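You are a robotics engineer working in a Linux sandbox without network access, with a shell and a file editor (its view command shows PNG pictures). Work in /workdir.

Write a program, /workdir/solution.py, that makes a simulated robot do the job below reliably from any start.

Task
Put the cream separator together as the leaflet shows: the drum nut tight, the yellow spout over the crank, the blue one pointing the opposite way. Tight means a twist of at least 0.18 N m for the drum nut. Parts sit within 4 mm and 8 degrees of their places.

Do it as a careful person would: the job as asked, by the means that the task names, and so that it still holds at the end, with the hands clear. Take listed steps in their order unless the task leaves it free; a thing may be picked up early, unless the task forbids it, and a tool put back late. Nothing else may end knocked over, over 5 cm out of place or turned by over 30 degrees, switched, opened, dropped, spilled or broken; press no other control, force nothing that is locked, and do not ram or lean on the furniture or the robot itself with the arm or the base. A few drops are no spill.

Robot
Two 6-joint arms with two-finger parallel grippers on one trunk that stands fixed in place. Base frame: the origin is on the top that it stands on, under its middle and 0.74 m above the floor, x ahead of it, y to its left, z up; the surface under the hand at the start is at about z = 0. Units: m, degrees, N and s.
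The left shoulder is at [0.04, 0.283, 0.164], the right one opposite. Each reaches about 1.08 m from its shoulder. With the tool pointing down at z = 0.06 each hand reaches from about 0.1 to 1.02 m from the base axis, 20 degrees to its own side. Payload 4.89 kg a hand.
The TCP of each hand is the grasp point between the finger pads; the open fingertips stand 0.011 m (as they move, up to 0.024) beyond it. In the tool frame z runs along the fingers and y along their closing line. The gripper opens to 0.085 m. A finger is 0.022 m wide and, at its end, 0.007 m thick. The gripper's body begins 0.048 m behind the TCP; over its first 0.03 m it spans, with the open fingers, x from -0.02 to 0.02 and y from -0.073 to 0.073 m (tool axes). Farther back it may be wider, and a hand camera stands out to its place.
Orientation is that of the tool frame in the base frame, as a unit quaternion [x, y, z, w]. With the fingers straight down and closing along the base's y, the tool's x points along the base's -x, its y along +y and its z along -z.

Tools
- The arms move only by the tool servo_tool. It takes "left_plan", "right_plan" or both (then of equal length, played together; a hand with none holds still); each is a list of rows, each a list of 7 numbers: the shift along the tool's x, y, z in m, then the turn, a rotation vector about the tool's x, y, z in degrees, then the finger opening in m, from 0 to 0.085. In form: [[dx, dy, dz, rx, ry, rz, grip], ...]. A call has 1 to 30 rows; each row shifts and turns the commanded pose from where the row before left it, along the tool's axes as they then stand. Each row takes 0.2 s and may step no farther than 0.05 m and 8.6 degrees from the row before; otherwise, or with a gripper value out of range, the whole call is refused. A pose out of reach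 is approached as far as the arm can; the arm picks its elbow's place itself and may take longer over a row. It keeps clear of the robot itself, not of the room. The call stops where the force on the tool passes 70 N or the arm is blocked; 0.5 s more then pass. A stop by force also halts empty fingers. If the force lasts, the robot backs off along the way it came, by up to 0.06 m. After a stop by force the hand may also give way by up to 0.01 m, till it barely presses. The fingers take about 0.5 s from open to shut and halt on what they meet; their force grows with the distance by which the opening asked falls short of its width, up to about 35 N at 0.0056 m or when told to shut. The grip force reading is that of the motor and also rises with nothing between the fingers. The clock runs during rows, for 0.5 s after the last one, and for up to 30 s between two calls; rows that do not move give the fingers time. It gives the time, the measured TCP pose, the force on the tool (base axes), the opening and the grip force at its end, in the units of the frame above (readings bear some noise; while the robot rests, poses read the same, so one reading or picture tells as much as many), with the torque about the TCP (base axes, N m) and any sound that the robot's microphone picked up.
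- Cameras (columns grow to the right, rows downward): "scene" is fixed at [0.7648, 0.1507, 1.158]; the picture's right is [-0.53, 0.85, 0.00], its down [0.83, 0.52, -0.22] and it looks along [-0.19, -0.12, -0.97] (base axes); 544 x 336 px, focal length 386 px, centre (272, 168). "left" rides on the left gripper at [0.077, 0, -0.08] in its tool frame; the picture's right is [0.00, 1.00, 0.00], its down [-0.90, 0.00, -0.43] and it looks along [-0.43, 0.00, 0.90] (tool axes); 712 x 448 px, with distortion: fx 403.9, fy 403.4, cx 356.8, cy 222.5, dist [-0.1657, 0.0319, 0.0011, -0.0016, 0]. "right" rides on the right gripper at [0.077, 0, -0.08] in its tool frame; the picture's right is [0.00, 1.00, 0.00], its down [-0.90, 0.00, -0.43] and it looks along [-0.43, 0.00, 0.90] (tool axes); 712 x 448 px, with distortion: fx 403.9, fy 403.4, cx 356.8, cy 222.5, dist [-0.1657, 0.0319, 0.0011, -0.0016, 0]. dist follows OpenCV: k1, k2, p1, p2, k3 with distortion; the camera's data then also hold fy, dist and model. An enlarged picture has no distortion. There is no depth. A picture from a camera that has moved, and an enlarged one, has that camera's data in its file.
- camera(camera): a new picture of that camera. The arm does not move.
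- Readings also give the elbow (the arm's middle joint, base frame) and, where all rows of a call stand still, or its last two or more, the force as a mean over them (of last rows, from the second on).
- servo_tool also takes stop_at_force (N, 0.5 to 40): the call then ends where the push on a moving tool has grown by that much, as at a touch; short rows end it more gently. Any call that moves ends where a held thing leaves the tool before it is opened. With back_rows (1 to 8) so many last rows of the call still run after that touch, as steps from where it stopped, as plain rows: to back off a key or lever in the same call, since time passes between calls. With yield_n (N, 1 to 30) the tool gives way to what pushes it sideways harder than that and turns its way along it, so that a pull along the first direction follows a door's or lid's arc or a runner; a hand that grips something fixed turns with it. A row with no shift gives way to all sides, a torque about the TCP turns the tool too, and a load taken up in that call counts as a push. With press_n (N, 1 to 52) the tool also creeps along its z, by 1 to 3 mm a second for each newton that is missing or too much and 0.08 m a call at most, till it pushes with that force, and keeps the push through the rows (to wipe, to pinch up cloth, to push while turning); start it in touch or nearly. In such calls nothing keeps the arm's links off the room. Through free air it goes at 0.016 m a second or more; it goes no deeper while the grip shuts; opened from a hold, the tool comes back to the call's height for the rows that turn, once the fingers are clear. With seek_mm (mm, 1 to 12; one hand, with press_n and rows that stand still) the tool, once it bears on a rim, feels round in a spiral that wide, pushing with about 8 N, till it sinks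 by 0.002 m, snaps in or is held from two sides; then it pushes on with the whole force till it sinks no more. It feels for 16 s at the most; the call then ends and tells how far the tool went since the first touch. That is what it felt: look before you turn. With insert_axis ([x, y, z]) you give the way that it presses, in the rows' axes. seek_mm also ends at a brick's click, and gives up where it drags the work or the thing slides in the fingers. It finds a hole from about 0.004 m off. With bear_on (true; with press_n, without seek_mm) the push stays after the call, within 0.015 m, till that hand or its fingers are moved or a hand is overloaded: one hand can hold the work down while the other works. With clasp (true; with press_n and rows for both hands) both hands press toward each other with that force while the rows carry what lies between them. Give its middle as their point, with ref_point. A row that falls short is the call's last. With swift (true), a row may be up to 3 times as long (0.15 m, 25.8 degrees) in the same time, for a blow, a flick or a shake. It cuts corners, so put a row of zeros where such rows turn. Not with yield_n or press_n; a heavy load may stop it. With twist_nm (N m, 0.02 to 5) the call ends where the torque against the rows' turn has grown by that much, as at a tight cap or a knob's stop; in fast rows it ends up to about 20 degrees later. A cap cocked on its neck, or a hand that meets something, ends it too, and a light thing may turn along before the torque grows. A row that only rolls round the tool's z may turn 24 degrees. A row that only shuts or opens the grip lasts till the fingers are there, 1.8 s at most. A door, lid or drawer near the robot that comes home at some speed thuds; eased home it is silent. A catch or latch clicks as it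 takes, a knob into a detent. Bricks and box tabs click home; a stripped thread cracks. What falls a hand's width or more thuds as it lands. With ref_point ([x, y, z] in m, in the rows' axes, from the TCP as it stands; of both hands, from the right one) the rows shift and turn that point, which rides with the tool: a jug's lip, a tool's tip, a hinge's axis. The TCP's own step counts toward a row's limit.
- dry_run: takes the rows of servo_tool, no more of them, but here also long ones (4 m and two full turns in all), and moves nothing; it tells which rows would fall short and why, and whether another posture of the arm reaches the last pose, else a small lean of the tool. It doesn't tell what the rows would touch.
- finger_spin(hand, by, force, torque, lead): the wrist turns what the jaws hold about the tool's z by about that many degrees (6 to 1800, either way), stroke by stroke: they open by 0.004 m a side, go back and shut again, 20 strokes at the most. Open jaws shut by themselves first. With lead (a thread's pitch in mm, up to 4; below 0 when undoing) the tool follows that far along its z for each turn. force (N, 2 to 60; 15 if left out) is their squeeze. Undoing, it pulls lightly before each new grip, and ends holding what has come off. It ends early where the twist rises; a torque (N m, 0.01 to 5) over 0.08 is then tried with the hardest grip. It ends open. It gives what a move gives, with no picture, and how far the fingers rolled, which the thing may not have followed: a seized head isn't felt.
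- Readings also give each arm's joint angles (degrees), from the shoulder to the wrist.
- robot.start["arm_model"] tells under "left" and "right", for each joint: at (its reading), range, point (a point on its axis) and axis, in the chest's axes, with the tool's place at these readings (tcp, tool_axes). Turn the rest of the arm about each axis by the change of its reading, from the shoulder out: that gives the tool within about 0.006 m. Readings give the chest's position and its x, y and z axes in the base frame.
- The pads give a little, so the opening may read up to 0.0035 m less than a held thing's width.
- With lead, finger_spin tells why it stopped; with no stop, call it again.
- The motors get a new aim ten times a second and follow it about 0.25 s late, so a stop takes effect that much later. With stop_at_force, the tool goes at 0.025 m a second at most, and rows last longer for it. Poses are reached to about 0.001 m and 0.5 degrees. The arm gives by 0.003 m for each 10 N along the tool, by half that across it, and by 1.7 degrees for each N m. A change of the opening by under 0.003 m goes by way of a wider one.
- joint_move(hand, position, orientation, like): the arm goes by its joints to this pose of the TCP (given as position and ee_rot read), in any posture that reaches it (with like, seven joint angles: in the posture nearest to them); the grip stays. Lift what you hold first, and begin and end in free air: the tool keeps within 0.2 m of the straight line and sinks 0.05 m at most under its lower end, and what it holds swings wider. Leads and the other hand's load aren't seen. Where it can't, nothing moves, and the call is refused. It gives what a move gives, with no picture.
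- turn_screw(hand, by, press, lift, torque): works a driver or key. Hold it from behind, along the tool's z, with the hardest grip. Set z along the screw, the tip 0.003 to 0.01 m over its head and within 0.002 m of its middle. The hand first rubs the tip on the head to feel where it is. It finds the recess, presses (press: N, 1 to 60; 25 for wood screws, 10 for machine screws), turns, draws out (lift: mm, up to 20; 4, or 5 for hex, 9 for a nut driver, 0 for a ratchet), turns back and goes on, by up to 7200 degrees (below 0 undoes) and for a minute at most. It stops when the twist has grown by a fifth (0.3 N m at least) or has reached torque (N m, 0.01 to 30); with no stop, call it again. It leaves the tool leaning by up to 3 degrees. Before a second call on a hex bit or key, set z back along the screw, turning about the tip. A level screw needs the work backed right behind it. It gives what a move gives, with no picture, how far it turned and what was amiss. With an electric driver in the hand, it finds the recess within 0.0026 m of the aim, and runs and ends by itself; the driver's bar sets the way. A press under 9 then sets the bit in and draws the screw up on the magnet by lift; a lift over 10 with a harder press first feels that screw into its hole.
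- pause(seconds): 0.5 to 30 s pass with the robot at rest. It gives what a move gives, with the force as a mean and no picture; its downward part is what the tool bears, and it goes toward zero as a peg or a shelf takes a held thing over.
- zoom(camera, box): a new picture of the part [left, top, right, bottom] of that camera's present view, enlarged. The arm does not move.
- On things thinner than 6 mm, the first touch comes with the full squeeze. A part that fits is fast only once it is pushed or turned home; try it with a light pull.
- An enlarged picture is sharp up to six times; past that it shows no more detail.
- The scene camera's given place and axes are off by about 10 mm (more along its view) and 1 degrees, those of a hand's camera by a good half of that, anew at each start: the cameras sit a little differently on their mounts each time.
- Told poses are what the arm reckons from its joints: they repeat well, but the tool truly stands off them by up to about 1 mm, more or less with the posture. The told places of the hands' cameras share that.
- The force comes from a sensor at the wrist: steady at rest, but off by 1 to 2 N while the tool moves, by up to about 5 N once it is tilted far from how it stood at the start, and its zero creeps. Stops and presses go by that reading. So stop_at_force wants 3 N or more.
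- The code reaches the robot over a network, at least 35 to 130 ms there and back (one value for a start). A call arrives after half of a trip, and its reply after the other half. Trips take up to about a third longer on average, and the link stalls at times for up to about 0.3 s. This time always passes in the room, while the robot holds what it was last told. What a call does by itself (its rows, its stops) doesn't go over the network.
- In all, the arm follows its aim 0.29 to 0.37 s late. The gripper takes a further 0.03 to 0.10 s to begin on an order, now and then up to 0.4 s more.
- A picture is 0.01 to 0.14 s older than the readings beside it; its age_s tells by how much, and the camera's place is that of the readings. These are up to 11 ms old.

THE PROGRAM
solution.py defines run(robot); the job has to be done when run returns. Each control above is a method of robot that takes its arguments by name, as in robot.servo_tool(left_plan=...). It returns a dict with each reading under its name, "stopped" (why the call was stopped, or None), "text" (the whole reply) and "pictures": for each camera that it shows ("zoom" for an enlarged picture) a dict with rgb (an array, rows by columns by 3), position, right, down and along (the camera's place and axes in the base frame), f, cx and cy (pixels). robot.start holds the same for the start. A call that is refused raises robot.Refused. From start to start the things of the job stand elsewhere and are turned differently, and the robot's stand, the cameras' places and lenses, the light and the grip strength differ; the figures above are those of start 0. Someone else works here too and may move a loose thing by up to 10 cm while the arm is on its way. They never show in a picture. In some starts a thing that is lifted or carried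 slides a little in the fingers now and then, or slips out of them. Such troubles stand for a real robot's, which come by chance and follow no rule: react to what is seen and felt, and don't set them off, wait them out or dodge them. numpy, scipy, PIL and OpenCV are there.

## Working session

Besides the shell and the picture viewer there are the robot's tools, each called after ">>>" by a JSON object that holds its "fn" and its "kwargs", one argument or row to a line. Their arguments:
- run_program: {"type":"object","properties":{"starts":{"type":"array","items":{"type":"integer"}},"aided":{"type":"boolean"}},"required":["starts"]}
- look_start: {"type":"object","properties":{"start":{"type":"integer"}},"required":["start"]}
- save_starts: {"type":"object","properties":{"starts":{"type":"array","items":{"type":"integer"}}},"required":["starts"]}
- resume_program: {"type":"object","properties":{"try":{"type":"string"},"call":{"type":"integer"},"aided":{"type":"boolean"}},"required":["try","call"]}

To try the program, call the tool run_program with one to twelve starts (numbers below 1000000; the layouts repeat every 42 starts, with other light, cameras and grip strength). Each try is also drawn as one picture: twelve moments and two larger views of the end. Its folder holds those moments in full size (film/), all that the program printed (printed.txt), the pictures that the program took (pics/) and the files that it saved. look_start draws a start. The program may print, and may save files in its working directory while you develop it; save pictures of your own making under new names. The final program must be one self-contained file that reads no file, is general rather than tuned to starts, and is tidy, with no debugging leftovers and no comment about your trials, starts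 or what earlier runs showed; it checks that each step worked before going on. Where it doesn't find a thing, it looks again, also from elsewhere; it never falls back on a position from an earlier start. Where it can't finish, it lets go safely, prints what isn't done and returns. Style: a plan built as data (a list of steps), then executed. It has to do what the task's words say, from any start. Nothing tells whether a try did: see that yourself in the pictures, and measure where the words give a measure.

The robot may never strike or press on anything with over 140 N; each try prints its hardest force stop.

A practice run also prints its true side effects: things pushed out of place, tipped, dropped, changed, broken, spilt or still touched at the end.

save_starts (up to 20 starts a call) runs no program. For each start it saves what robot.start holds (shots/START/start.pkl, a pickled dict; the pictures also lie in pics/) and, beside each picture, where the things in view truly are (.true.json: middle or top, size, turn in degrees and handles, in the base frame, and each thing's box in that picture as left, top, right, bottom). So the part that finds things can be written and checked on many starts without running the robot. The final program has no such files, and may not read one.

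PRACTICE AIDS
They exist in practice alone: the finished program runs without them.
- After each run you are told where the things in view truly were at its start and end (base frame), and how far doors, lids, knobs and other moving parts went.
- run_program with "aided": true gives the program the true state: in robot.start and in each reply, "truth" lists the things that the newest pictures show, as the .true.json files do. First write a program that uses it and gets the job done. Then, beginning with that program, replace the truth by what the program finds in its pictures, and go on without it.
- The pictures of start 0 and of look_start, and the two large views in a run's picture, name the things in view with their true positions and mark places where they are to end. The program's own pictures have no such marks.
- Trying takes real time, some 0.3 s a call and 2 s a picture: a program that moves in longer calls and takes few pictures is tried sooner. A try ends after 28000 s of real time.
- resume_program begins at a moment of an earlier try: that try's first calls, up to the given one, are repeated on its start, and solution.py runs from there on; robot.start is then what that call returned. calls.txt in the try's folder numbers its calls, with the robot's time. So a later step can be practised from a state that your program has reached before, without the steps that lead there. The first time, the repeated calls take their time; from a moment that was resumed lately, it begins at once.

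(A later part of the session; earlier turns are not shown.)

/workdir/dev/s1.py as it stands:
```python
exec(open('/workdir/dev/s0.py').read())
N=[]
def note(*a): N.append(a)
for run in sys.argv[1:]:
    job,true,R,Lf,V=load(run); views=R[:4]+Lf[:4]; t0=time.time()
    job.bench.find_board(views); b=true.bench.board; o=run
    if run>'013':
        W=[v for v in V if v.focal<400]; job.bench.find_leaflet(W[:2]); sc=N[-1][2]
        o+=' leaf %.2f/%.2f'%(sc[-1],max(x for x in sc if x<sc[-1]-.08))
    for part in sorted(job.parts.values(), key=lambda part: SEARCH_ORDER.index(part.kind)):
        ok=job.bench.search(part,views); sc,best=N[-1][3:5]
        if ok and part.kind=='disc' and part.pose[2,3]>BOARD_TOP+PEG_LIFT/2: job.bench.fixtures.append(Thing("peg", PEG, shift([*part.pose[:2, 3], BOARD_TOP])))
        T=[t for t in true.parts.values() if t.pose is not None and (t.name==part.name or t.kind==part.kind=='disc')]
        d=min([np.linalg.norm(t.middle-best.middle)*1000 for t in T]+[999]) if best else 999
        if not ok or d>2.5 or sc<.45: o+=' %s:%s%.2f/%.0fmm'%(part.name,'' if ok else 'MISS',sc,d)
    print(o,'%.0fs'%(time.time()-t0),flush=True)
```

```bash
cd /workdir; sed -n 1,330p dev/src/6_job.py
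```

```text
# ---------------------------------------------------------------- the plan

ANY_TURN = tuple(range(0, 360, 10))


@dataclass(frozen=True)
class Step:
    """One thing to do. A part goes in along its own axis; distances are in mm before its seat."""
    action: str
    part: str = ""
    on: str = ""                # the part that carries it
    seat: tuple = (0, 0, 0)     # in the frame of that part
    start: float = 0            # from here it is aimed and goes in straight
    entry: float = 0            # here it can first touch
    release: float = 0          # here it is let go, if the fingers can't follow it all the way
    slack: float = 3.2          # it may stop this much earlier
    force: float = TOUCH
    search: float = 1.5         # this far aside its seat is felt for
    attitude: tuple = (0, 0)    # its turns about the stand's y and then its own z
    turns: tuple = ANY_TURN     # the turns in which it fits, the leaflet's first
    most_lean: float = 50       # of the fingers against its axis
    joint: str = "plain"

    @property
    def shape(self):
        return next(shape for kind, shape in SHAPES.items() if kind in self.part)

    def __str__(self):
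        return f"{self.action.replace('_', ' ')} {self.part}".strip()


CRANK = Step("fit", "crank", "shaft", (53, 0, 58.2), 45, 17.5, slack=5.5, force=7, search=3, attitude=(90, 180),
             turns=(0, 90, -90), most_lean=180, joint="shaft")
PLAN = [
    Step("survey"),
    Step("make_room"),
    Step("fit", "drum base", "stand", (0, 0, 99.5), 45, 14, most_lean=0, joint="square"),
    *[Step("fit", f"disc {n + 1}", "drum base", (0, 0, 24 + 4.7 * n), 95 - 5 * n, 43.5 - 5 * n, release=2.5)
      for n in range(4)],
    Step("fit", "hood", "drum base", (0, 0, 24.5), 95, 20),
    Step("fit", "nut", "drum base", (0, 0, 68.5), 40, 12.5, release=12, slack=2.5, most_lean=0, joint="thread"),
    Step("fit", "blue spout", "stand", (0, 0, 100), 95, 6, attitude=(0, 180), turns=(0,)),
    Step("lay_ready", "crank"),
    Step("fit", "yellow spout", "blue spout", (0, 0, 32.2), 65, 6, turns=(0,)),
    Step("fit", "chamber", "yellow spout", (0, 0, 32.2), 45, 6),
    Step("fit", "float", "chamber", (0, 0, 25), 50, 14, release=2.5),
    Step("fit", "bowl", "chamber", (0, 0, 50.4), 35, 6),
    CRANK,
    Step("inspect"),
]
CLOSING = [Step("empty_hands"), Step("put_leaflet_back"), Step("stand_clear")]
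FITS = [step for step in PLAN if step.action == "fit"]

SEARCH_ORDER = ("bowl", "spout", "chamber", "hood", "drum base", "disc", "float", "crank", "nut")
SURVEY_BOXES, WHOLE_PICTURE = ([0, 0, 440, 277], [272, 0, 712, 277]), [0, 0, 712, 448]
THREAD_PITCH, NUT_TORQUE = 2.0, 0.28
LEAFLET_THICKNESS = 3 * MM
TOLERANCE = 4 * MM
MOST_ATTEMPTS = 9


# ---------------------------------------------------------------- finding things

class Scout:
    """Both arms as bearers of cameras. One of them, `arm`, works at a time while the other is parked."""

    def __init__(self, robot):
        self.bench, readings = Bench(), dict(robot.start)
        self.arms = [Arm(robot, hand, readings, self.bench) for hand in HANDS]
        self.parts = {step.part: Thing(step.part, step.shape) for step in FITS}
        self.bench.loose = list(self.parts.values())
        self.stand = Thing("stand", SHAPES["stand"])
        self.leaflet_home, self.tower_lost = None, False

    def park(self, arm, drawn_back=False):
        """Out to the side if the leaflet leaves room for that, else drawn back with the camera toward the leaflet."""
        place, leaflet = shift([0.45, 0.52 * arm.side, 0.40]) @ DOWN, self.bench.leaflet
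        if drawn_back or leaflet.pose is None or arm.brushes([place], leaflet, 0.01):
            place = shift([0.28, 0.28 * arm.side, 0.42]) @ turn(Z, -90 * arm.side) @ DOWN
        if np.linalg.norm((arm.pose - place)[:3, 3]) > 0.02:
            try:
                arm.travel(place, WIDE_OPEN)
            except Setback:
                arm.escape(place)

    def stand_clear(self, _=None):
        for arm in sorted(self.arms, key=lambda arm: arm is not self.arm):
            self.park(arm, drawn_back=True)

    def use(self, arm):
        self.park(self.arms[1 - self.arms.index(arm)])
        self.arm = arm
        return arm

    def overview(self, arm, aside=0.0):
        views = []
        for ahead in (0.40, 0.61):
            poses = (shift([x, (0.25 + aside) * arm.side, 0.39]) @ DOWN for x in np.arange(ahead, 0.3, -0.02))
            if (pose := next((pose for pose in poses if arm.fits(pose, WIDE_OPEN, 0.03)), None)) is not None:
                self.use(arm).travel(pose, WIDE_OPEN)
                views += [arm.snap(region) for region in SURVEY_BOXES]
        return views

    def look_round(self, arm, target, points, margin, distance=0.235):
        """Pictures of points around a target, from three sides."""
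        for yaw, slant in ((-80, 38), (0, 22), (80, 32)):
            poses = (arm.viewpoint(target, yaw * arm.side, distance + more, slant) for more in np.arange(0, 0.2, 0.03))
            if (pose := next((pose for pose in poses if arm.fits(pose, WIDE_OPEN, 0.025)), None)) is not None:
                self.use(arm).travel(pose, WIDE_OPEN)
                yield arm.look(points, margin)

    def find_stand(self, arm):
        """Finds the stand with one hand's camera and calibrates that camera on it; gives the pictures."""
        for aside in (0.0, -0.08, 0.06):
            views = self.overview(arm, aside)
            guesses = [self.stand.at(shift([x, y, BOARD_TOP])) for x in (0.42, 0.54, 0.66) for y in (-0.12, 0, 0.12)]
            self.stand.pose = best_of(guesses, views, 0.06, 4 * MM).pose
            self.bench.tower = [self.stand]
            views += self.look_round(arm, carry(self.stand.pose, 0.1 * Z), self.stand.skin, 0.025)
            score = calibrate(arm.camera, self.stand, [view for view in views if view.shows(self.stand.middle)])
            note("calibrated", arm.hand, round(score, 2), self.stand)  #DEV
            if score > 0.45:
                return views
        raise Setback("the stand is nowhere to be seen")

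    def orient_stand(self, views):
        """The square spindle gives the stand's turn up to a quarter, the crank shaft tells which quarter."""
        def evidence(kind, yaw):
            ratio, shown = likeness(Thing(kind, SHAPES[kind], self.stand.pose @ turn(Z, yaw)), views, [self.stand])
            return (ratio - FAINT) * shown

        square_yaw = max(range(0, 90, 3), key=lambda yaw: evidence("spindle", yaw))
        yaws = [square_yaw + quarter + more for quarter in range(0, 360, 90) for more in range(-4, 5)]
        note("quarters", np.array([max(evidence("shaft", yaw) for yaw in yaws[k:k + 9]) for k in range(0, 36, 9)]))  #DEV
        self.stand.pose = self.stand.pose @ turn(Z, max(yaws, key=lambda yaw: evidence("shaft", yaw)))
        self.bench.tower += [Thing(kind, SHAPES[kind], self.stand.pose) for kind in ("spindle", "shaft")]
        fit(self.bench.tower, views, self.stand.pose, (*LEVEL, 2), (0.5, 0.5, 0.2), reaches=(1, 0.7, 0.4))

    def find_leaflet(self):
        """Draws both arms back and looks for the leaflet from there, then from higher up."""
        self.stand_clear()
        for rise in (0.0, 0.06, 0.12):
            for arm in self.arms if rise else ():
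                arm.move(shift(0.06 * Z) @ arm.pose @ turn(Z, -8 * arm.side))
            if self.bench.find_leaflet([arm.snap(WHOLE_PICTURE) for arm in self.arms]):
                return True
        return False

    def survey(self, _):
        right, left = (self.find_stand(arm) for arm in self.arms[::-1])
        self.orient_stand([view for view in right + left if view.shows(self.stand.middle)])
        if self.find_leaflet():
            self.leaflet_home = self.bench.leaflet.pose
        views = right[:4] + left[:4]
        self.bench.find_board(views)
        note("stand", self.stand, "board", self.bench.board)  #DEV
        for part in sorted(self.parts.values(), key=lambda part: SEARCH_ORDER.index(part.kind)):
            found = self.bench.search(part, views, [usual_for(part)])
            if found and part.kind == "disc" and part.pose[2, 3] > BOARD_TOP + PEG_LIFT / 2:
                self.bench.fixtures.append(Thing("peg", PEG, shift([*part.pose[:2, 3], BOARD_TOP])))

    def refind_tower(self):
        """Looks for the separator anew, and moves what is known of it to where it is."""
        tower = self.bench.tower
        top = [thing for thing in tower if thing.shape.radius > 0.06][-1]
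        views = [view for arm in self.arms for view in self.overview(arm)]
        displacement = scan(top, views, 0.12, 3 * MM)[1].pose @ inverse(top.pose)
        for thing in tower:
            thing.pose = displacement @ thing.pose
        views = list(self.look_round(self.arm, top.middle, np.vstack([top.skin, self.stand.skin]), 0.02))
        self.bench.line_up_tower(views)
        if top is self.stand:
            self.bench.tower = [self.stand]
            self.orient_stand(views)
            self.bench.tower += tower[3:]
        self.tower_lost = False

    def look_for(self, part, seat_of):
        """Looks for a part from one place after another: closely where it may be, then all over the table."""
        def on_tower():
            skin = part.at(seat_of()).skin
            around = list(self.look_round(self.arm, skin.mean(0), skin, 0.04))
            self.bench.line_up_tower(around)
            return self.bench.search_tower(part, seat_of(), around)

        def at_best_hint():
            fresh = [hint for hint in part.hints if all(np.linalg.norm((hint[1] - spot)[:2]) > 0.06 for spot in visited)]
            if not fresh:
                return False
            visited.append(spot := np.array([*max(fresh, key=lambda hint: hint[0])[1][:2], 0.03]))
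            arm = self.arm if self.arm.side * spot[1] > -0.1 else self.arms[int(spot[1] < 0)]
            around = list(self.look_round(arm, spot, spot[None], 0.14, distance=0.33))
            return self.bench.search(part, around, stages, spot)

        def on_table(aside):
            return self.bench.search(part, [view for arm in self.arms for view in self.overview(arm, aside)], stages[:2])

        stages, visited = (usual_for(part), FALLEN[part.kind], askew(part)), []
        over_tower = any(point[2] > 0.06 and np.linalg.norm((point - self.stand.middle)[:2]) < 0.13 for _, point in part.hints)
        if over_tower and on_tower() or at_best_hint():
            return
        for aside in (0.0, 0.1, -0.12):
            if on_table(aside) or not aside and not over_tower and on_tower() or at_best_hint():
                return
        raise Setback(f"the {part.name} is nowhere to be seen")

    def confirm(self, part, views):
        """Refits a loose part, which the last of the pictures has to show about where it was."""
        others = self.bench.things(but=part)
        guess = scan(part, views[-1:], 6 * MM, 1 * MM, others)[1]
        self.bench.polish(guess, views, others)
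        note("glance", part.name, round(likeness(guess, views[-1:], others)[0], 2), delta(part.pose, guess.pose))  #DEV
        if likeness(guess, views[-1:], others)[0] < (SURE if np.linalg.norm(guess.middle - part.middle) > 1.5 * MM else FAINT):
            raise Setback(f"the {part.name} is not where it was")
        part.pose = guess.pose

    def refit_load(self, view, least=0.2):
        """Finds how the load now sits in the fingers; gives it in the base frame."""
        arm, others = self.arm, self.bench.things()
        expected, trials = arm.load.at(arm.pose @ arm.load.pose), []
        pads = arm.pose @ shift(0.012 * Z)
        for slide, step, angles in ((2.5, 0.5, [0]), (12, 1, range(-36, 37, 3))):
            guess = best_of([expected.turned(pads[:3, 1], angle, pads[:3, 3]) for angle in angles], [view], slide * MM,
                            step * MM, others, axes=(pads[:3, 0], pads[:3, 2]))
            fit([guess], [view], pads, (1.5, 4, 1.5), (1.5, 1.5, 1), others, reaches=(2, 1.5, 1, 0.6, 0.4))
            trials.append((likeness(guess, [view], others)[0] - 0.05 * len(trials), guess))
            if trials[-1][0] > 0.55:
                break
        score, held = max(trials, key=lambda trial: trial[0])
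        note("load", held.name, np.array([t[0] for t in trials]), delta(arm.load.pose, inverse(arm.pose) @ held.pose, tool=True))  #DEV
        if score < least:
            raise Setback(f"the {held.name} doesn't show as it should in the fingers")
        arm.load.pose = inverse(arm.pose) @ held.pose
        return held

    def sight_shaft(self):
        """Looks at the shaft past either side of the load; gives how far it is displaced as this posture sees it."""
        arm, shaft, views = self.arm, self.bench.named("shaft"), []
        middle, others = arm.pose, self.bench.things(but=shaft)
        for aside in (-0.026, 0.026):
            if arm.fits(pose := middle @ shift(aside * Y), arm.gap, 2 * MM):
                arm.move(pose)
                views.append(arm.look(shaft.skin, 0.01))
        arm.move(middle)
        guess = scan(shaft, views, 4 * MM, 0.5 * MM, others, axes=(shaft.pose[:3, 1], Z))[1]
        fit([guess], views, guess.pose, (*LEVEL, 0.01), (1, 2, 2), others, reaches=(1, 0.7, 0.4))
        note("shaft", np.array(likeness(guess, views, others)), delta(np.eye(4), inverse(shaft.pose) @ guess.pose))  #DEV
        return guess.pose @ inverse(shaft.pose) if certainty(guess, views, others) > SURE else np.eye(4)

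    def refit_tower(self, view, carrier, part):
        """Lines the separator up with a picture: all of it, then the part that is to carry the next one."""
        tower = self.bench.tower
        before = carrier.pose  #DEV
        centre = np.array([*self.stand.pose[:2, 3], carrier.middle[2]])
        touch_up(tower, view, centre, (*LEVEL, 0.15), 1.2, 0.4, [part], (2.5, 1.5, 0.8, 0.4))
        if carrier in self.parts.values():
            touch_up([carrier], view, carrier.pose[:3, 3], (0.4, 0.4, 0.1), 0.4, 0.2, [*tower, part], (1, 0.6, 0.4))
        seen = np.array([likeness(thing, [view], [*tower, part]) for thing in tower])
        note("tower", carrier.name, seen[tower.index(carrier)], "all %.2f of %.2f" % (seen[:, 0] @ seen[:, 1] / (seen[:, 1].sum() + 1e-6), seen[:, 1].sum()), delta(before, carrier.pose))  #DEV
        self.tower_lost = seen[:, 1].sum() > 0.3 and seen[:, 0] @ seen[:, 1] < FAINT * seen[:, 1].sum()
        if self.tower_lost:
            raise Setback("the separator is not where it was")


# ---------------------------------------------------------------- doing the job

class Job(Scout):
    """The actions of the plan."""

    def __init__(self, robot):
        super().__init__(robot)
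        self.nut_tight = False

    # ------------------------------------------------------------ the leaflet

    def slide_leaflet(self, place):
        """Pinches the leaflet's top edge and slides it to a place."""
        leaflet = self.bench.leaflet
        for _ in range(5):
            off = inverse(place) @ leaflet.pose
            if np.linalg.norm(off[:3, 3]) < 0.02 and np.linalg.norm(rotation_vector(off)) < 4:
                return
            self.stand_clear()
            arm = self.arm = self.arms[int(leaflet.pose[1, 3] + place[1, 3] > 0)]
            grip = LEAFLET_LEAN @ shift([-LEAFLET_THICKNESS / 2, 0.07 * arm.side, 0.299]) @ turn(Z, -90 * arm.side) @ DOWN
            try:
                arm.travel(leaflet.pose @ grip @ shift(-HOVER * Z), 0.06)
                if arm.feel(leaflet.pose @ grip):
                    raise Setback("the fingers met something on their way to the leaflet")
                arm.grip(leaflet, LEAFLET_THICKNESS)
                arm.move(place @ grip, pace=0.012)
            except Setback as setback:
                print(f"Setback: {setback}.")
                note("SETBACK", setback)  #DEV
            if arm.load:
                leaflet.pose = arm.pose @ arm.load.pose
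            arm.let_go()
            arm.withdraw()
            if not self.find_leaflet():
                raise Setback("the leaflet is nowhere to be seen")
        raise Setback("the leaflet could not be moved")

    def make_room(self, _):
        """Slides the leaflet to the middle, between the upper arms."""
        if self.leaflet_home is not None:
            self.slide_leaflet(self.bench.place_for_leaflet(0.0))

    def make_way(self, arm, poses):
        """Slides the leaflet aside if the upper arm would brush it in any of these poses."""
        leaflet = self.bench.leaflet
        if arm.brushes(poses, leaflet, 5 * MM):
            for aside in (0.0, 0.04, 0.08, 0.12):
                place = self.bench.place_for_leaflet(-arm.side * aside)
                if not arm.brushes(poses, leaflet.at(place), 0.02):
                    break
            self.slide_leaflet(place)

    def put_leaflet_back(self, _):
        if self.leaflet_home is not None:
            self.slide_leaflet(self.leaflet_home)

    # ------------------------------------------------------------ taking and putting down

    def take(self, part, move):
        """Goes to a part, looking twice on the way, and grips it."""
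        self.make_way(move.arm, move.poses)
        arm, part.pose = self.use(move.arm), move.source
        arm.travel(part.pose @ move.grip @ shift(-HOVER * Z), move.hold.opening)
        views = [arm.look(part.skin, 0.015)]
```

```bash
cd /workdir; sed -n 331,640p dev/src/6_job.py; cat dev/build.sh; cat dev/s0.py
```

```text
        self.confirm(part, views)
        arm.move(part.pose @ move.grip @ shift(-(HOVER - 0.015) * Z))
        if arm.feel(part.pose @ move.grip, slow_at=(0,)):
            raise Setback(f"the fingers met something on their way to the {part.name}")
        self.confirm(part, views + [arm.look(part.skin, 0.01)])
        if np.linalg.norm((part.pose @ move.grip - arm.pose)[:3, 3]) > 0.7 * MM:
            arm.feel(part.pose @ move.grip, slow_at=(0,))
        arm.grip(part, move.hold.width * MM)
        note("gripped", part.name, round(arm.gap * 1000, 1))  #DEV
        part.pose = None

    def lift(self):
        self.arm.move(way_out(self.arm.pose), pace=0.015)

    def release(self, part):
        part.pose = self.arm.pose @ self.arm.load.pose
        self.arm.let_go()
        self.arm.withdraw()

    def put_down(self, part, goal):
        arm = self.arm
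        arm.travel(way_out(goal) @ inverse(arm.load.pose))
        with suppress(Setback):
            self.refit_load(arm.look(carry(arm.pose, arm.load.skin), 0.012))
        if arm.room(goal @ inverse(arm.load.pose), arm.spread) > 0:
            arm.move(way_out(goal) @ inverse(arm.load.pose))
        arm.feel(shift(-(LIFT + 6 * MM) * Z) @ arm.pose, slow_at=(0, 6 * MM))
        self.release(part)
        self.confirm(part, [arm.look(part.skin, 0.015)])

    def transfer(self, part, move):
        self.take(part, move)
        self.lift()
        self.put_down(part, move.goal)

    def empty_hands(self, _=None):
        """Whatever the working hand holds is put down on a free place, or else lowered until it rests and let go."""
        arm = self.arm
        with suppress(Setback):
            arm.call("pause", seconds=0.5)
            if arm.load:
                part, grip = self.parts[arm.load.name], inverse(arm.load.pose)
                for attitudes in (usual_for(part), FALLEN[part.kind][::-1]):
                    for _, place in ranked(arm, self.bench.free_places(part, attitudes), grip):
                        if arm.room(place @ grip, arm.spread) > -2.5 * MM and not arm.brushes([place @ grip], self.bench.leaflet):
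                            return self.put_down(part, place)
        if arm.opening == 0:
            arm.load = None
            if arm.gap > 1.2 * MM:
                arm.feel(shift(-arm.pose[2, 3] * Z) @ arm.pose)
            arm.let_go()
        if arm.fits(arm.pose @ shift(-HOVER * Z), arm.gap, 0.0):
            arm.withdraw()

    def persist(self, step, attempt):
        """Makes attempts at a step until it is done. After a setback the hand is emptied and the part looked for."""
        part = self.parts[step.part]
        planner = Planner(self.arms, self.bench, part)
        for _ in range(MOST_ATTEMPTS):
            if part.pose is None:
                self.look_for(part, lambda: self.seat(step))
            part.pose = shift(max(0.0, -self.bench.gap_under(part)) * Z) @ part.pose
            try:
                if attempt(step, part, planner):
                    return
            except Setback as setback:
                print(f"Setback: {setback}.")
                note("SETBACK", setback)  #DEV
                planner.blame()
                part.hints = [(1.0, self.arm.pose[:3, 3] if part.pose is None else part.middle)]
                part.pose = None
                self.empty_hands()
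                if self.tower_lost:
                    self.refind_tower()
        raise Setback(f"the {part.name} could not be brought to its place")

    # ------------------------------------------------------------ fitting a part

    def seat(self, step):
        """The pose of a step's part in its seat, upright with the stand and centred where it enters."""
        rotation = (self.stand.pose @ turn(Y, step.attitude[0]) @ turn(Z, step.attitude[1]))[:3, :3]
        out = rotation[:, 2] * step.entry * MM
        entry = carry(self.bench.named(step.on).pose, np.array(step.seat) * MM + self.stand.pose[:3, :3].T @ out)
        return frame(rotation, entry - out)

    def seats(self, step):
        seat = self.seat(step) @ shift(step.release * MM * Z)
        return [(LAST_RESORT if yaw and step.turns != ANY_TURN else 0.0, seat @ turn(Z, yaw)) for yaw in step.turns]

    def misfit(self, step, part):
        """How far (mm) and by what angle a part is off its seat."""
        off = inverse(self.seat(step)) @ part.pose
        angles = [tilt_of(off)] if is_round(part) else [np.linalg.norm(rotation_vector(turn(Z, -yaw) @ off)) for yaw in step.turns]
        return np.linalg.norm(off[:3, 3]) / MM, min(angles)

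    def in_seat(self, step, part):
        distance, angle = self.misfit(step, part)
        return distance < 3.3 and angle < 6

    def look_at_seat(self, step, part):
        carrier = self.bench.named(step.on).skin
        return self.arm.look(np.vstack([part.skin, carrier[carry(inverse(self.seat(step)), carrier)[:, 2] > -0.02]]), 0.008)

    def tool_at(self, seat, out):
        return seat @ shift(out * MM * Z) @ inverse(self.arm.load.pose)

    def aim(self, step, spin):
        """Looks at the load and its seat and lines them up; gives the seat."""
        arm = self.arm
        for _ in range(3):
            view = self.look_at_seat(step, arm.load.at(arm.pose @ arm.load.pose))
            self.refit_tower(view, self.bench.named(step.on), self.refit_load(view))
            seat = self.seat(step) @ spin
            off_axis = np.hypot(*arm.load.middle[:2]) > 1.5 * MM or tilt_of(DOWN @ arm.load.pose) > 4
            if arm.room(self.tool_at(seat, step.release), arm.gap) < -3 * MM or step.joint == "thread" and off_axis:
                raise Setback(f"the {step.part} has shifted too far in the fingers")
            change = inverse(arm.pose) @ self.tool_at(seat, step.start)
            arm.move(self.tool_at(seat, step.start))
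            if np.linalg.norm(change[:3, 3]) < 5 * MM and np.linalg.norm(rotation_vector(change)) < 5:
                break
        if step.joint == "shaft":
            seat = self.sight_shaft() @ seat
            arm.move(self.tool_at(seat, step.start))
        return seat

    def push_in(self, step, seat):
        """Feels the load toward a seat, very lightly over a shaft's end; gives how far out (mm) it stays."""
        arm = self.arm
        goal = step.release if step.release and step.joint != "thread" else step.release - step.slack
        stopped = step.joint == "shaft" and arm.feel(self.tool_at(seat, step.entry - 6), LIGHT_TOUCH, (0, 6 * MM), 0.6 * MM)
        if not stopped:
            stopped = arm.feel(self.tool_at(seat, goal), step.force, [(out - goal) * MM for out in (goal, step.release, step.entry)])
        note("push", step.part, bool(stopped), "out %.1f" % ((inverse(seat) @ arm.pose @ arm.load.pose)[2, 3] / MM), arm.readings[f"{arm.hand}_contact_force"])  #DEV
        return (inverse(seat) @ arm.pose @ arm.load.pose)[2, 3] / MM

    def shows_on_shaft(self, step, seat):
        """Whether the load is in line with its seat. Held off its axis, it turns in the fingers when it misses."""
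        arm, before = self.arm, self.arm.load.pose
        try:
            off = inverse(seat) @ self.refit_load(self.look_at_seat(step, arm.load.at(arm.pose @ before)), SURE).pose
        except Setback:
            return False
        arm.load.pose = before
        return np.hypot(*off[:2, 3]) < TOLERANCE and np.linalg.norm(rotation_vector(off)) < 11

    def insert(self, step, spin):
        """Aims and pushes; where that misses, feels around for the seat: in turns for a square, else in shifts."""
        arm = self.arm
        arm.travel(self.tool_at(self.seat(step) @ spin, step.start))
        for reach in (0, 1.5, step.search):
            seat, back = self.aim(step, spin), step.entry + 3
            trials = [shift(offset) for offset in sorted(lattice(reach * MM, 1.5 * MM), key=np.linalg.norm)]
            if step.joint == "square":
                trials = [turn(Z, yaw + 2 * reach) for yaw in range(-45, 45, 9)]
            for trial in trials:
                if len(trials) > 1 and (trial is not trials[0] or step.joint == "square"):
                    arm.move(self.tool_at(seat @ trial, back))
                out = self.push_in(step, seat @ trial)
                if out < step.release + step.slack:
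                    if step.joint != "shaft" or self.shows_on_shaft(step, seat):
                        return
                    break
                back = max(step.entry, out) + 3
                arm.move(self.tool_at(seat @ trial, back), pace=0.012)
            arm.move(self.tool_at(seat, step.start), pace=0.012)
        raise Setback(f"the {step.part} won't go into its seat")

    def tighten(self, part):
        arm = self.arm
        part.pose, arm.load, arm.opening = arm.pose @ arm.load.pose, None, arm.spread
        for _ in range(5):
            stopped = arm.call("finger_spin", hand=arm.hand, by=1800, force=25, torque=NUT_TORQUE, lead=THREAD_PITCH)
            note("spin", arm.readings["fingers rolled"], arm.pose[:3, 3] * 1000)  #DEV
            if stopped:
                self.nut_tight = "torque asked for" in stopped
                break
        if not self.nut_tight:
            raise Setback("the nut turns without getting tight")
        arm.let_go()
        arm.withdraw()

    def check_seat(self, step, part):
        """Looks where a part that was let go in its seat has come to rest."""
        part.pose = frame(part.pose[:3, :3], self.seat(step)[:3, 3]) if not is_round(part) else self.seat(step)
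        view = self.look_at_seat(step, part)
        self.refit_tower(view, self.bench.named(step.on), part)
        touch_up([part], view, part.pose[:3, 3], (1.5, 1.5, 0.05 if is_round(part) else 2), 1.5, 1.5, self.bench.tower,
                 (2.5, 1.5, 1, 0.6, 0.4))
        note("seated", part.name, round(likeness(part, [view], self.bench.tower)[0], 2), delta(np.eye(4), inverse(self.seat(step)) @ part.pose))  #DEV
        if likeness(part, [view], self.bench.tower)[0] < SURE or not self.in_seat(step, part):
            raise Setback(f"the {part.name} doesn't show in its seat")

    def try_to_fit(self, step, part, planner):
        """One move toward a part's seat; tells whether it is in."""
        if self.in_seat(step, part) and (step.joint != "thread" or self.nut_tight):
            return True
        move = planner.decide(self.seats(step), stages_for(part), step)
        if not move.final:
            self.transfer(part, move)
            return False
        off = inverse(self.seat(step)) @ part.pose
        on_thread = step.joint == "thread" and np.hypot(*off[:2, 3]) < 2 * MM and abs(off[2, 3]) < (step.entry + 1.5) * MM
        self.take(part, move)
        if not on_thread:
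            self.lift()
            self.insert(step, frame((inverse(self.seat(step)) @ move.goal)[:3, :3]))
        if step.joint == "thread":
            self.nut_tight = False
            self.tighten(part)
        else:
            self.release(part)
        self.check_seat(step, part)
        return True

    def fit(self, step):
        self.persist(step, self.try_to_fit)
        self.bench.loose.remove(self.parts[step.part])
        self.bench.tower.append(self.parts[step.part])

    # ------------------------------------------------------------ the crank, and the end

    @contextmanager
    def as_if_complete(self):
        """For a moment, the bench is taken to be as it will be when only the crank is left."""
        bench, tower, loose = self.bench, self.bench.tower, self.bench.loose
        bench.tower, bench.loose = list(tower), []
        for step in FITS:
            if self.parts[step.part] in loose and step is not CRANK:
                bench.tower.append(self.parts[step.part].at(self.seat(step)))
        try:
            yield
        finally:
            bench.tower, bench.loose = tower, loose

    def try_to_lay_ready(self, step, part, planner):
        places = [(-REGRIP, part.pose), *self.bench.free_places(part, as_it_lies(part))]
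        places += [(REGRIP, pose) for _, pose in self.bench.free_places(part, PROPPED)]
        for _ in range(6):
            with self.as_if_complete():
                source = planner.choose(places, self.seats(step), step).source
            if source is None or source is part.pose:
                break
            try:
                move = planner.decide([(0.0, source)], (as_it_lies(part),))
            except Setback:
                places = [place for place in places if not np.allclose(place[1][:3, :3], source[:3, :3])]
                continue
            self.transfer(part, move)
            return move.final
        return True

    def lay_ready(self, _):
        """Moves the crank to where one move can fit it later, when the separator is too tall to reach over."""
        with suppress(Setback):
            self.persist(CRANK, self.try_to_lay_ready)

    def look_over(self):
        """Looks at the finished separator from three sides; gives the parts that should show in their seats but don't."""
        tower, missing = self.bench.tower, []
        points = np.vstack([thing.skin for thing in tower])
        views = list(self.look_round(self.arm, points.mean(0), points, 0.01, distance=0.36))
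        fit(tower[:3], views, self.stand.pose, (*LEVEL, 1), (2, 2, 0.4), tower[3:], reaches=(2.5, 1.5, 0.8, 0.4))
        for step in FITS:
            self.parts[step.part].pose = frame(self.parts[step.part].pose[:3, :3], self.seat(step)[:3, 3])
        for part in self.parts.values():
            if likeness(part, views, tower)[1] > 0.6:
                before = part.pose  #DEV
                part.pose = scan(part, views, 8 * MM, 1 * MM, tower)[1].pose
                fit([part], views, part.pose, (1, 1, 0.05 if is_round(part) else 2), (1.5, 1.5, 1.5), tower)
                note("inspect", part.name, np.array(likeness(part, views, tower)), delta(before, part.pose))  #DEV
                if likeness(part, views, tower)[0] < FAINT:
                    missing.append(part.name)
        return missing

    def nudge(self, part, way):
        """Takes hold of a part where it sits and slides it a little."""
        self.take(part, Planner(self.arms, self.bench, part).decide(alike(part, part.pose), ()))
        self.arm.feel(shift(way) @ self.arm.pose, slow_at=(0,))
        self.release(part)

    def inspect(self, _):
        """The play of the joints adds up toward the bowl; drawing that to the middle brings the rest along."""
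        bowl = self.parts["bowl"]
        for nudges_left in (3, 2, 1, 0):
            astray = self.look_over()
            aside = (bowl.pose - self.stand.pose)[:3, 3] * (X + Y)
            if np.linalg.norm(aside) < TOLERANCE / 2 or bowl.name in astray or not nudges_left:
                break
            self.nudge(bowl, -aside)
        if astray := astray or [bowl.name] * int(np.linalg.norm(aside) > TOLERANCE):
            raise Setback(f"not seen in place: {', '.join(astray)}")


def run(robot):
    job, not_done = Job(robot), []
    for steps in (PLAN, *([step] for step in CLOSING)):
        steps = dev_start(robot, job, steps)  #DEV
        for number, step in enumerate(steps):
            dev_checkpoint(robot, job, step)  #DEV
            try:
                getattr(job, step.action)(step)
            except Setback as setback:
                not_done.append(f"{', '.join(map(str, steps[number:]))} ({setback})")
                break
    print(f"Not done: {'; '.join(not_done)}." if not_done else "The cream separator is put together.")
#!/bin/bash
# build.sh [final] | build.sh dev "ONLY list" "RESUME tuple"
cd /workdir
python3 - "$@" <<'P'
import sys,glob
src='\n\n\n'.join(open(f).read().strip('\n') for f in sorted(glob.glob('dev/src/*.py')))+'\n'
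a=sys.argv[1:]+['','','']
if a[0]=='final':
    src=''.join(l for l in src.splitlines(True) if '#DEV' not in l)
else:
    src+=open('dev/rec.py').read()+'ONLY = %s\nRESUME = %s\n'%(a[1] or None,a[2] or None)
open('solution.py','w').write(src)
P
exec(open('/workdir/dev/p1.py').read().split("if __name__")[0])
def load(run):
    V,cams,T,L=load_views(run); S=pickle.load(open(f'/workdir/runs/{run}/states.pkl','rb')); s=[v for k,v in S.items() if isinstance(k,str)]; s=s[1] if len(s)>1 else s[0]
    for h,a in zip(HANDS,s['arms']): cams[h].mount=a[0]
    st=int(run.split('start')[1])%42; true=setup(st); job=Job(Fake(st)); job.stand.pose=s['tower'][0][2]; job.bench.tower=[job.stand]+[Thing(k,SHAPES[k],job.stand.pose) for k in('spindle','shaft')]
    R=[v for v in V if v.hand=='right']; Lf=[v for v in V if v.hand=='left']
    return job,true,R,Lf,V
RUNS=sorted(r.split('/')[-1] for r in glob.glob('/workdir/runs/01[34]_*'))+['009_start2','009_start4','010_start9']
```

```bash
cd /workdir; sed -i 's/ok=job.bench.search(part,views); sc,best=N\[-1\]\[3:5\]/ok=job.bench.search(part,views,[usual_for(part)]); sc,best=N[-1][2:4]/' dev/s1.py; cat dev/all.sh; dev/build.sh dev; ls runs | tail -30; time dev/all.sh dev/s1.py $(cat dev/runs.txt) 022_start5 022_start10 022_start11 022_start12 023_start15 023_start17 023_start18 023_start19
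```

```text
#!/bin/bash
# all.sh script args... : splits args over two processes
export OMP_NUM_THREADS=1 OPENBLAS_NUM_THREADS=1; S=$1; shift; A=(); B=(); i=0
for x in "$@"; do if ((i++%2)); then B+=($x); else A+=($x); fi; done
python3 $S "${A[@]}" >/tmp/o1 2>&1 & python3 $S "${B[@]}" >/tmp/o2 2>&1; wait; cat /tmp/o1 /tmp/o2
014_start48
014_start49
014_start53
014_start54
014_start56
014_start57
014_start60
014_start61
015_start0
015_start8
016_start1
016_start6
017_start1
018_start14
018_start7
019_start1
020_start1
021_start1
022_start10
022_start11
022_start12
022_start5
023_start15
023_start17
023_start18
023_start19
024_start44
024_start46
024_start50
024_start52
Still running in the background as job /tmp/bash_jobs.1000/35c7317c2493 (pid 7622).
```

```bash
cat /tmp/bash_jobs.1000/35c7317c2493/stdout | tail -24; cat /tmp/bash_jobs.1000/35c7317c2493/stderr
```

```text
024_start46
024_start50
024_start52
013_start0 leaf 0.49/0.34 drum base:0.33/1mm nut:0.39/1mm 76s
014_start43 leaf 0.47/0.36 78s
014_start48 leaf 0.46/0.33 nut:0.63/3mm 71s
014_start53 leaf 0.54/0.31 84s
014_start56 leaf 0.54/0.33 85s
014_start60 leaf 0.52/0.26 float:0.53/4mm 81s
009_start2 75s
010_start9 bowl:0.86/7mm disc 2:0.69/3mm float:0.57/4mm nut:0.39/4mm 74s
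022_start10 leaf 0.52/0.34 bowl:0.78/4mm 75s
022_start12 leaf 0.51/0.30 77s
023_start17 leaf 0.46/0.28 bowl:0.65/3mm float:0.48/4mm 76s
023_start19 leaf 0.49/0.30 nut:0.43/2mm 70s
013_start8 leaf 0.51/0.29 73s
014_start47 leaf 0.62/0.34 float:MISS0.25/9mm 77s
014_start49 leaf 0.48/0.36 72s
014_start54 leaf 0.53/0.32 87s
014_start57 leaf 0.54/0.34 drum base:0.39/2mm 83s
014_start61 leaf 0.57/0.30 nut:0.36/2mm 81s
009_start4 bowl:0.80/6mm disc 2:0.67/3mm 77s
022_start5 leaf 0.47/0.33 float:0.30/8mm 74s
022_start11 leaf 0.46/0.33 74s
dev/all.sh: line 5:  7633 Killed                     python3 $S "${B[@]}" > /tmp/o2 2>&1

real	19m10.847s
user	27m29.741s
sys	1m54.000s
```

```bash
cd /workdir; cat dev/rec.py; dev/build.sh dev; echo "_inject(.55)" >> solution.py
```

```text
# ================= dev recorder (not part of the final program)
import pickle as _pickle, time as _time, traceback as _tb, os as _os
np.set_printoptions(precision=2, suppress=True, linewidth=220)
_R = [None]
def desc(T): return 'None' if T is None else '%s t%.1f y%.1f' % ((T[:3, 3] * 1000).round(1), tilt_of(T), np.degrees(np.arctan2(T[1, 0], T[0, 0])))
def delta(A, B, tool=False):
    return 'd%s r%s' % (((B - A)[:3, 3] * 1000).round(1), rotation_vector(B @ inverse(A)).round(1))
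def note(*a):
    r = _R[0]
    line = '%3d %3.0fs ' % (len(r.log) - 1, r.now) + ' '.join((x.name + ' ' + desc(x.pose)) if isinstance(x, Thing) else str(x) for x in a)
    r.notes.append(line); open('notes.txt', 'a').write(line + '\n')
class Recorder:
    def __init__(s, robot):
        s._r = robot; s.start = robot.start; s.Refused = robot.Refused; s.log = [('start', {}, s._slim(robot.start))]; s.t0 = _time.time(); s.inside = 0.; s.now = 0; s.notes = []; s.states = {}; s.job = None
    def _slim(s, r):
        r = dict(r); r['pictures'] = {k: {**{a: b for a, b in v.items() if a != 'rgb'}, 'png': cv2.imencode('.jpg', v['rgb'], [1, 97, cv2.IMWRITE_JPEG_SAMPLING_FACTOR, cv2.IMWRITE_JPEG_SAMPLING_FACTOR_444])[1]} for k, v in r.get('pictures', {}).items()}
        return r
    def __getattr__(s, name):
        def call(**kw):
            t = _time.time(); r = getattr(s._r, name)(**kw); s.inside += _time.time() - t; s.now = r.get('time_s', s.now)
            s.log.append((name, kw, s._slim(r)))
            if s.job and name == 'zoom': s.states[len(s.log) - 1] = _state(s.job)
            return r
        return call
    def save(s):
        _pickle.dump(s.log, open('log.pkl', 'wb')); _pickle.dump(s.states, open('states.pkl', 'wb')); print('REAL %.0f s, in calls %.0f s' % (_time.time() - s.t0, s.inside))
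def _state(job):
    b = job.bench; T = lambda L: [(t.name, t.kind, None if t.pose is None else t.pose.copy()) for t in L]
    return dict(board=b.board.pose.copy(), fixtures=T(b.fixtures), tower=T(b.tower), loose=T(b.loose), arm=job.arm.hand, home=job.leaflet_home, tight=job.nut_tight,
                arms=[(a.camera.mount.copy(), a.opening, a.load and T([a.load])[0]) for a in job.arms])
def _restore(job, s):
    b = job.bench; b.board.pose = s['board']; b.leaflet.pose = s['fixtures'][0][2]; job.leaflet_home = s['home']; job.nut_tight = s['tight']
    b.fixtures = [b.leaflet] + [Thing(n, PEG, p) for n, k, p in s['fixtures'][1:]]
    def get(n, k, p):
        t = job.stand if n == 'stand' else job.parts.get(n) or Thing(n, SHAPES[k]); t.pose = p; return t
    b.tower = [get(*t) for t in s['tower']]; b.loose = [get(*t) for t in s['loose']]
    for a, (m, o, l) in zip(job.arms, s['arms']):
        a.camera.mount = m; a.opening = a.spread = o
        if a.hand == s['arm']: job.arm = a
def dev_start(robot, job, steps):
    robot.job = job
    if steps is not PLAN: return steps
    if robot.resumed:
        _restore(job, _pickle.load(open(f'/workdir/runs/{RESUME[0]}/states.pkl', 'rb'))[RESUME[2] if len(RESUME) > 2 else RESUME[1]]); steps = steps[[str(t) for t in steps].index(RESUME[1]):]
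        for t in job.bench.things(): u, _, w = np.linalg.svd(t.pose[:3, :3]); t.pose = frame(u @ w, t.pose[:3, 3])
        if len(RESUME) > 3: G = {**globals(), **locals()}; exec(RESUME[3], G); return steps if not G.get('STOP') else _stop()
    if ONLY: steps = [t for t in steps if str(t) in ONLY or t.action in ('survey', 'make_room')]
    return steps
def _stop(): raise SystemError('experiment over')
def dev_checkpoint(robot, job, step):
    robot.states[str(step)] = _state(job); note('==== STEP', step)
_run = run
def run(robot):
    rec = _R[0] = Recorder(robot)
    rec.resumed = robot.start.get('time_s', 1) > 0.5
    if rec.resumed:
        import glob as _glob
        for _d in sorted(_glob.glob('/workdir/runs/*_' + RESUME[0].split('_')[1] + '/log.pkl'))[::-1]:
            s0 = _pickle.load(open(_d, 'rb'))
            if 'left' in s0[0][2]['pictures'] and 'arm_model' in s0[0][2]: break
        first = dict(s0[0][2]); first['pictures'] = {k: dict(v, rgb=np.zeros((448, 712, 3))) for k, v in first['pictures'].items()}
        rec.start = {**first, **robot.pause(seconds=.5), 'pictures': first['pictures']}
    try: _run(rec)
    except Exception: print(_tb.format_exc()[-900:])
    finally: rec.save()
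def _inject(p, only=None):
    plain, done = Arm.follow, set()
    def follow(self, poses, **options):
        rng = np.random.default_rng(int(abs(self.pose[:3, 3]).sum() * 1e6))
        name = self.load and self.load.name
        if name and name != 'leaflet' and name not in done and not options and len(poses) > 12 and (not only or any(o in name for o in only)):
            done.add(name)
            if rng.random() < p:
                k = int(rng.integers(3, min(len(poses) - 4, 27))); steps = [inverse(a) @ b for a, b in zip([self.pose, *poses], poses)][:k + 2]
                rows = [[*s[:3, 3].tolist(), *rotation_vector(s).tolist(), self.spread if i >= k else 0.] for i, s in enumerate(steps)]
                note('INJECT', name, 'row', k, 'of', len(poses), desc(poses[k] @ self.load.pose))
                self.call('servo_tool', **{self.hand + '_plan': rows}); self.load = None; self.set_fingers(0.)
                raise Setback(f'the {name} left the fingers')
        return plain(self, poses, **options)
    Arm.follow = follow
```

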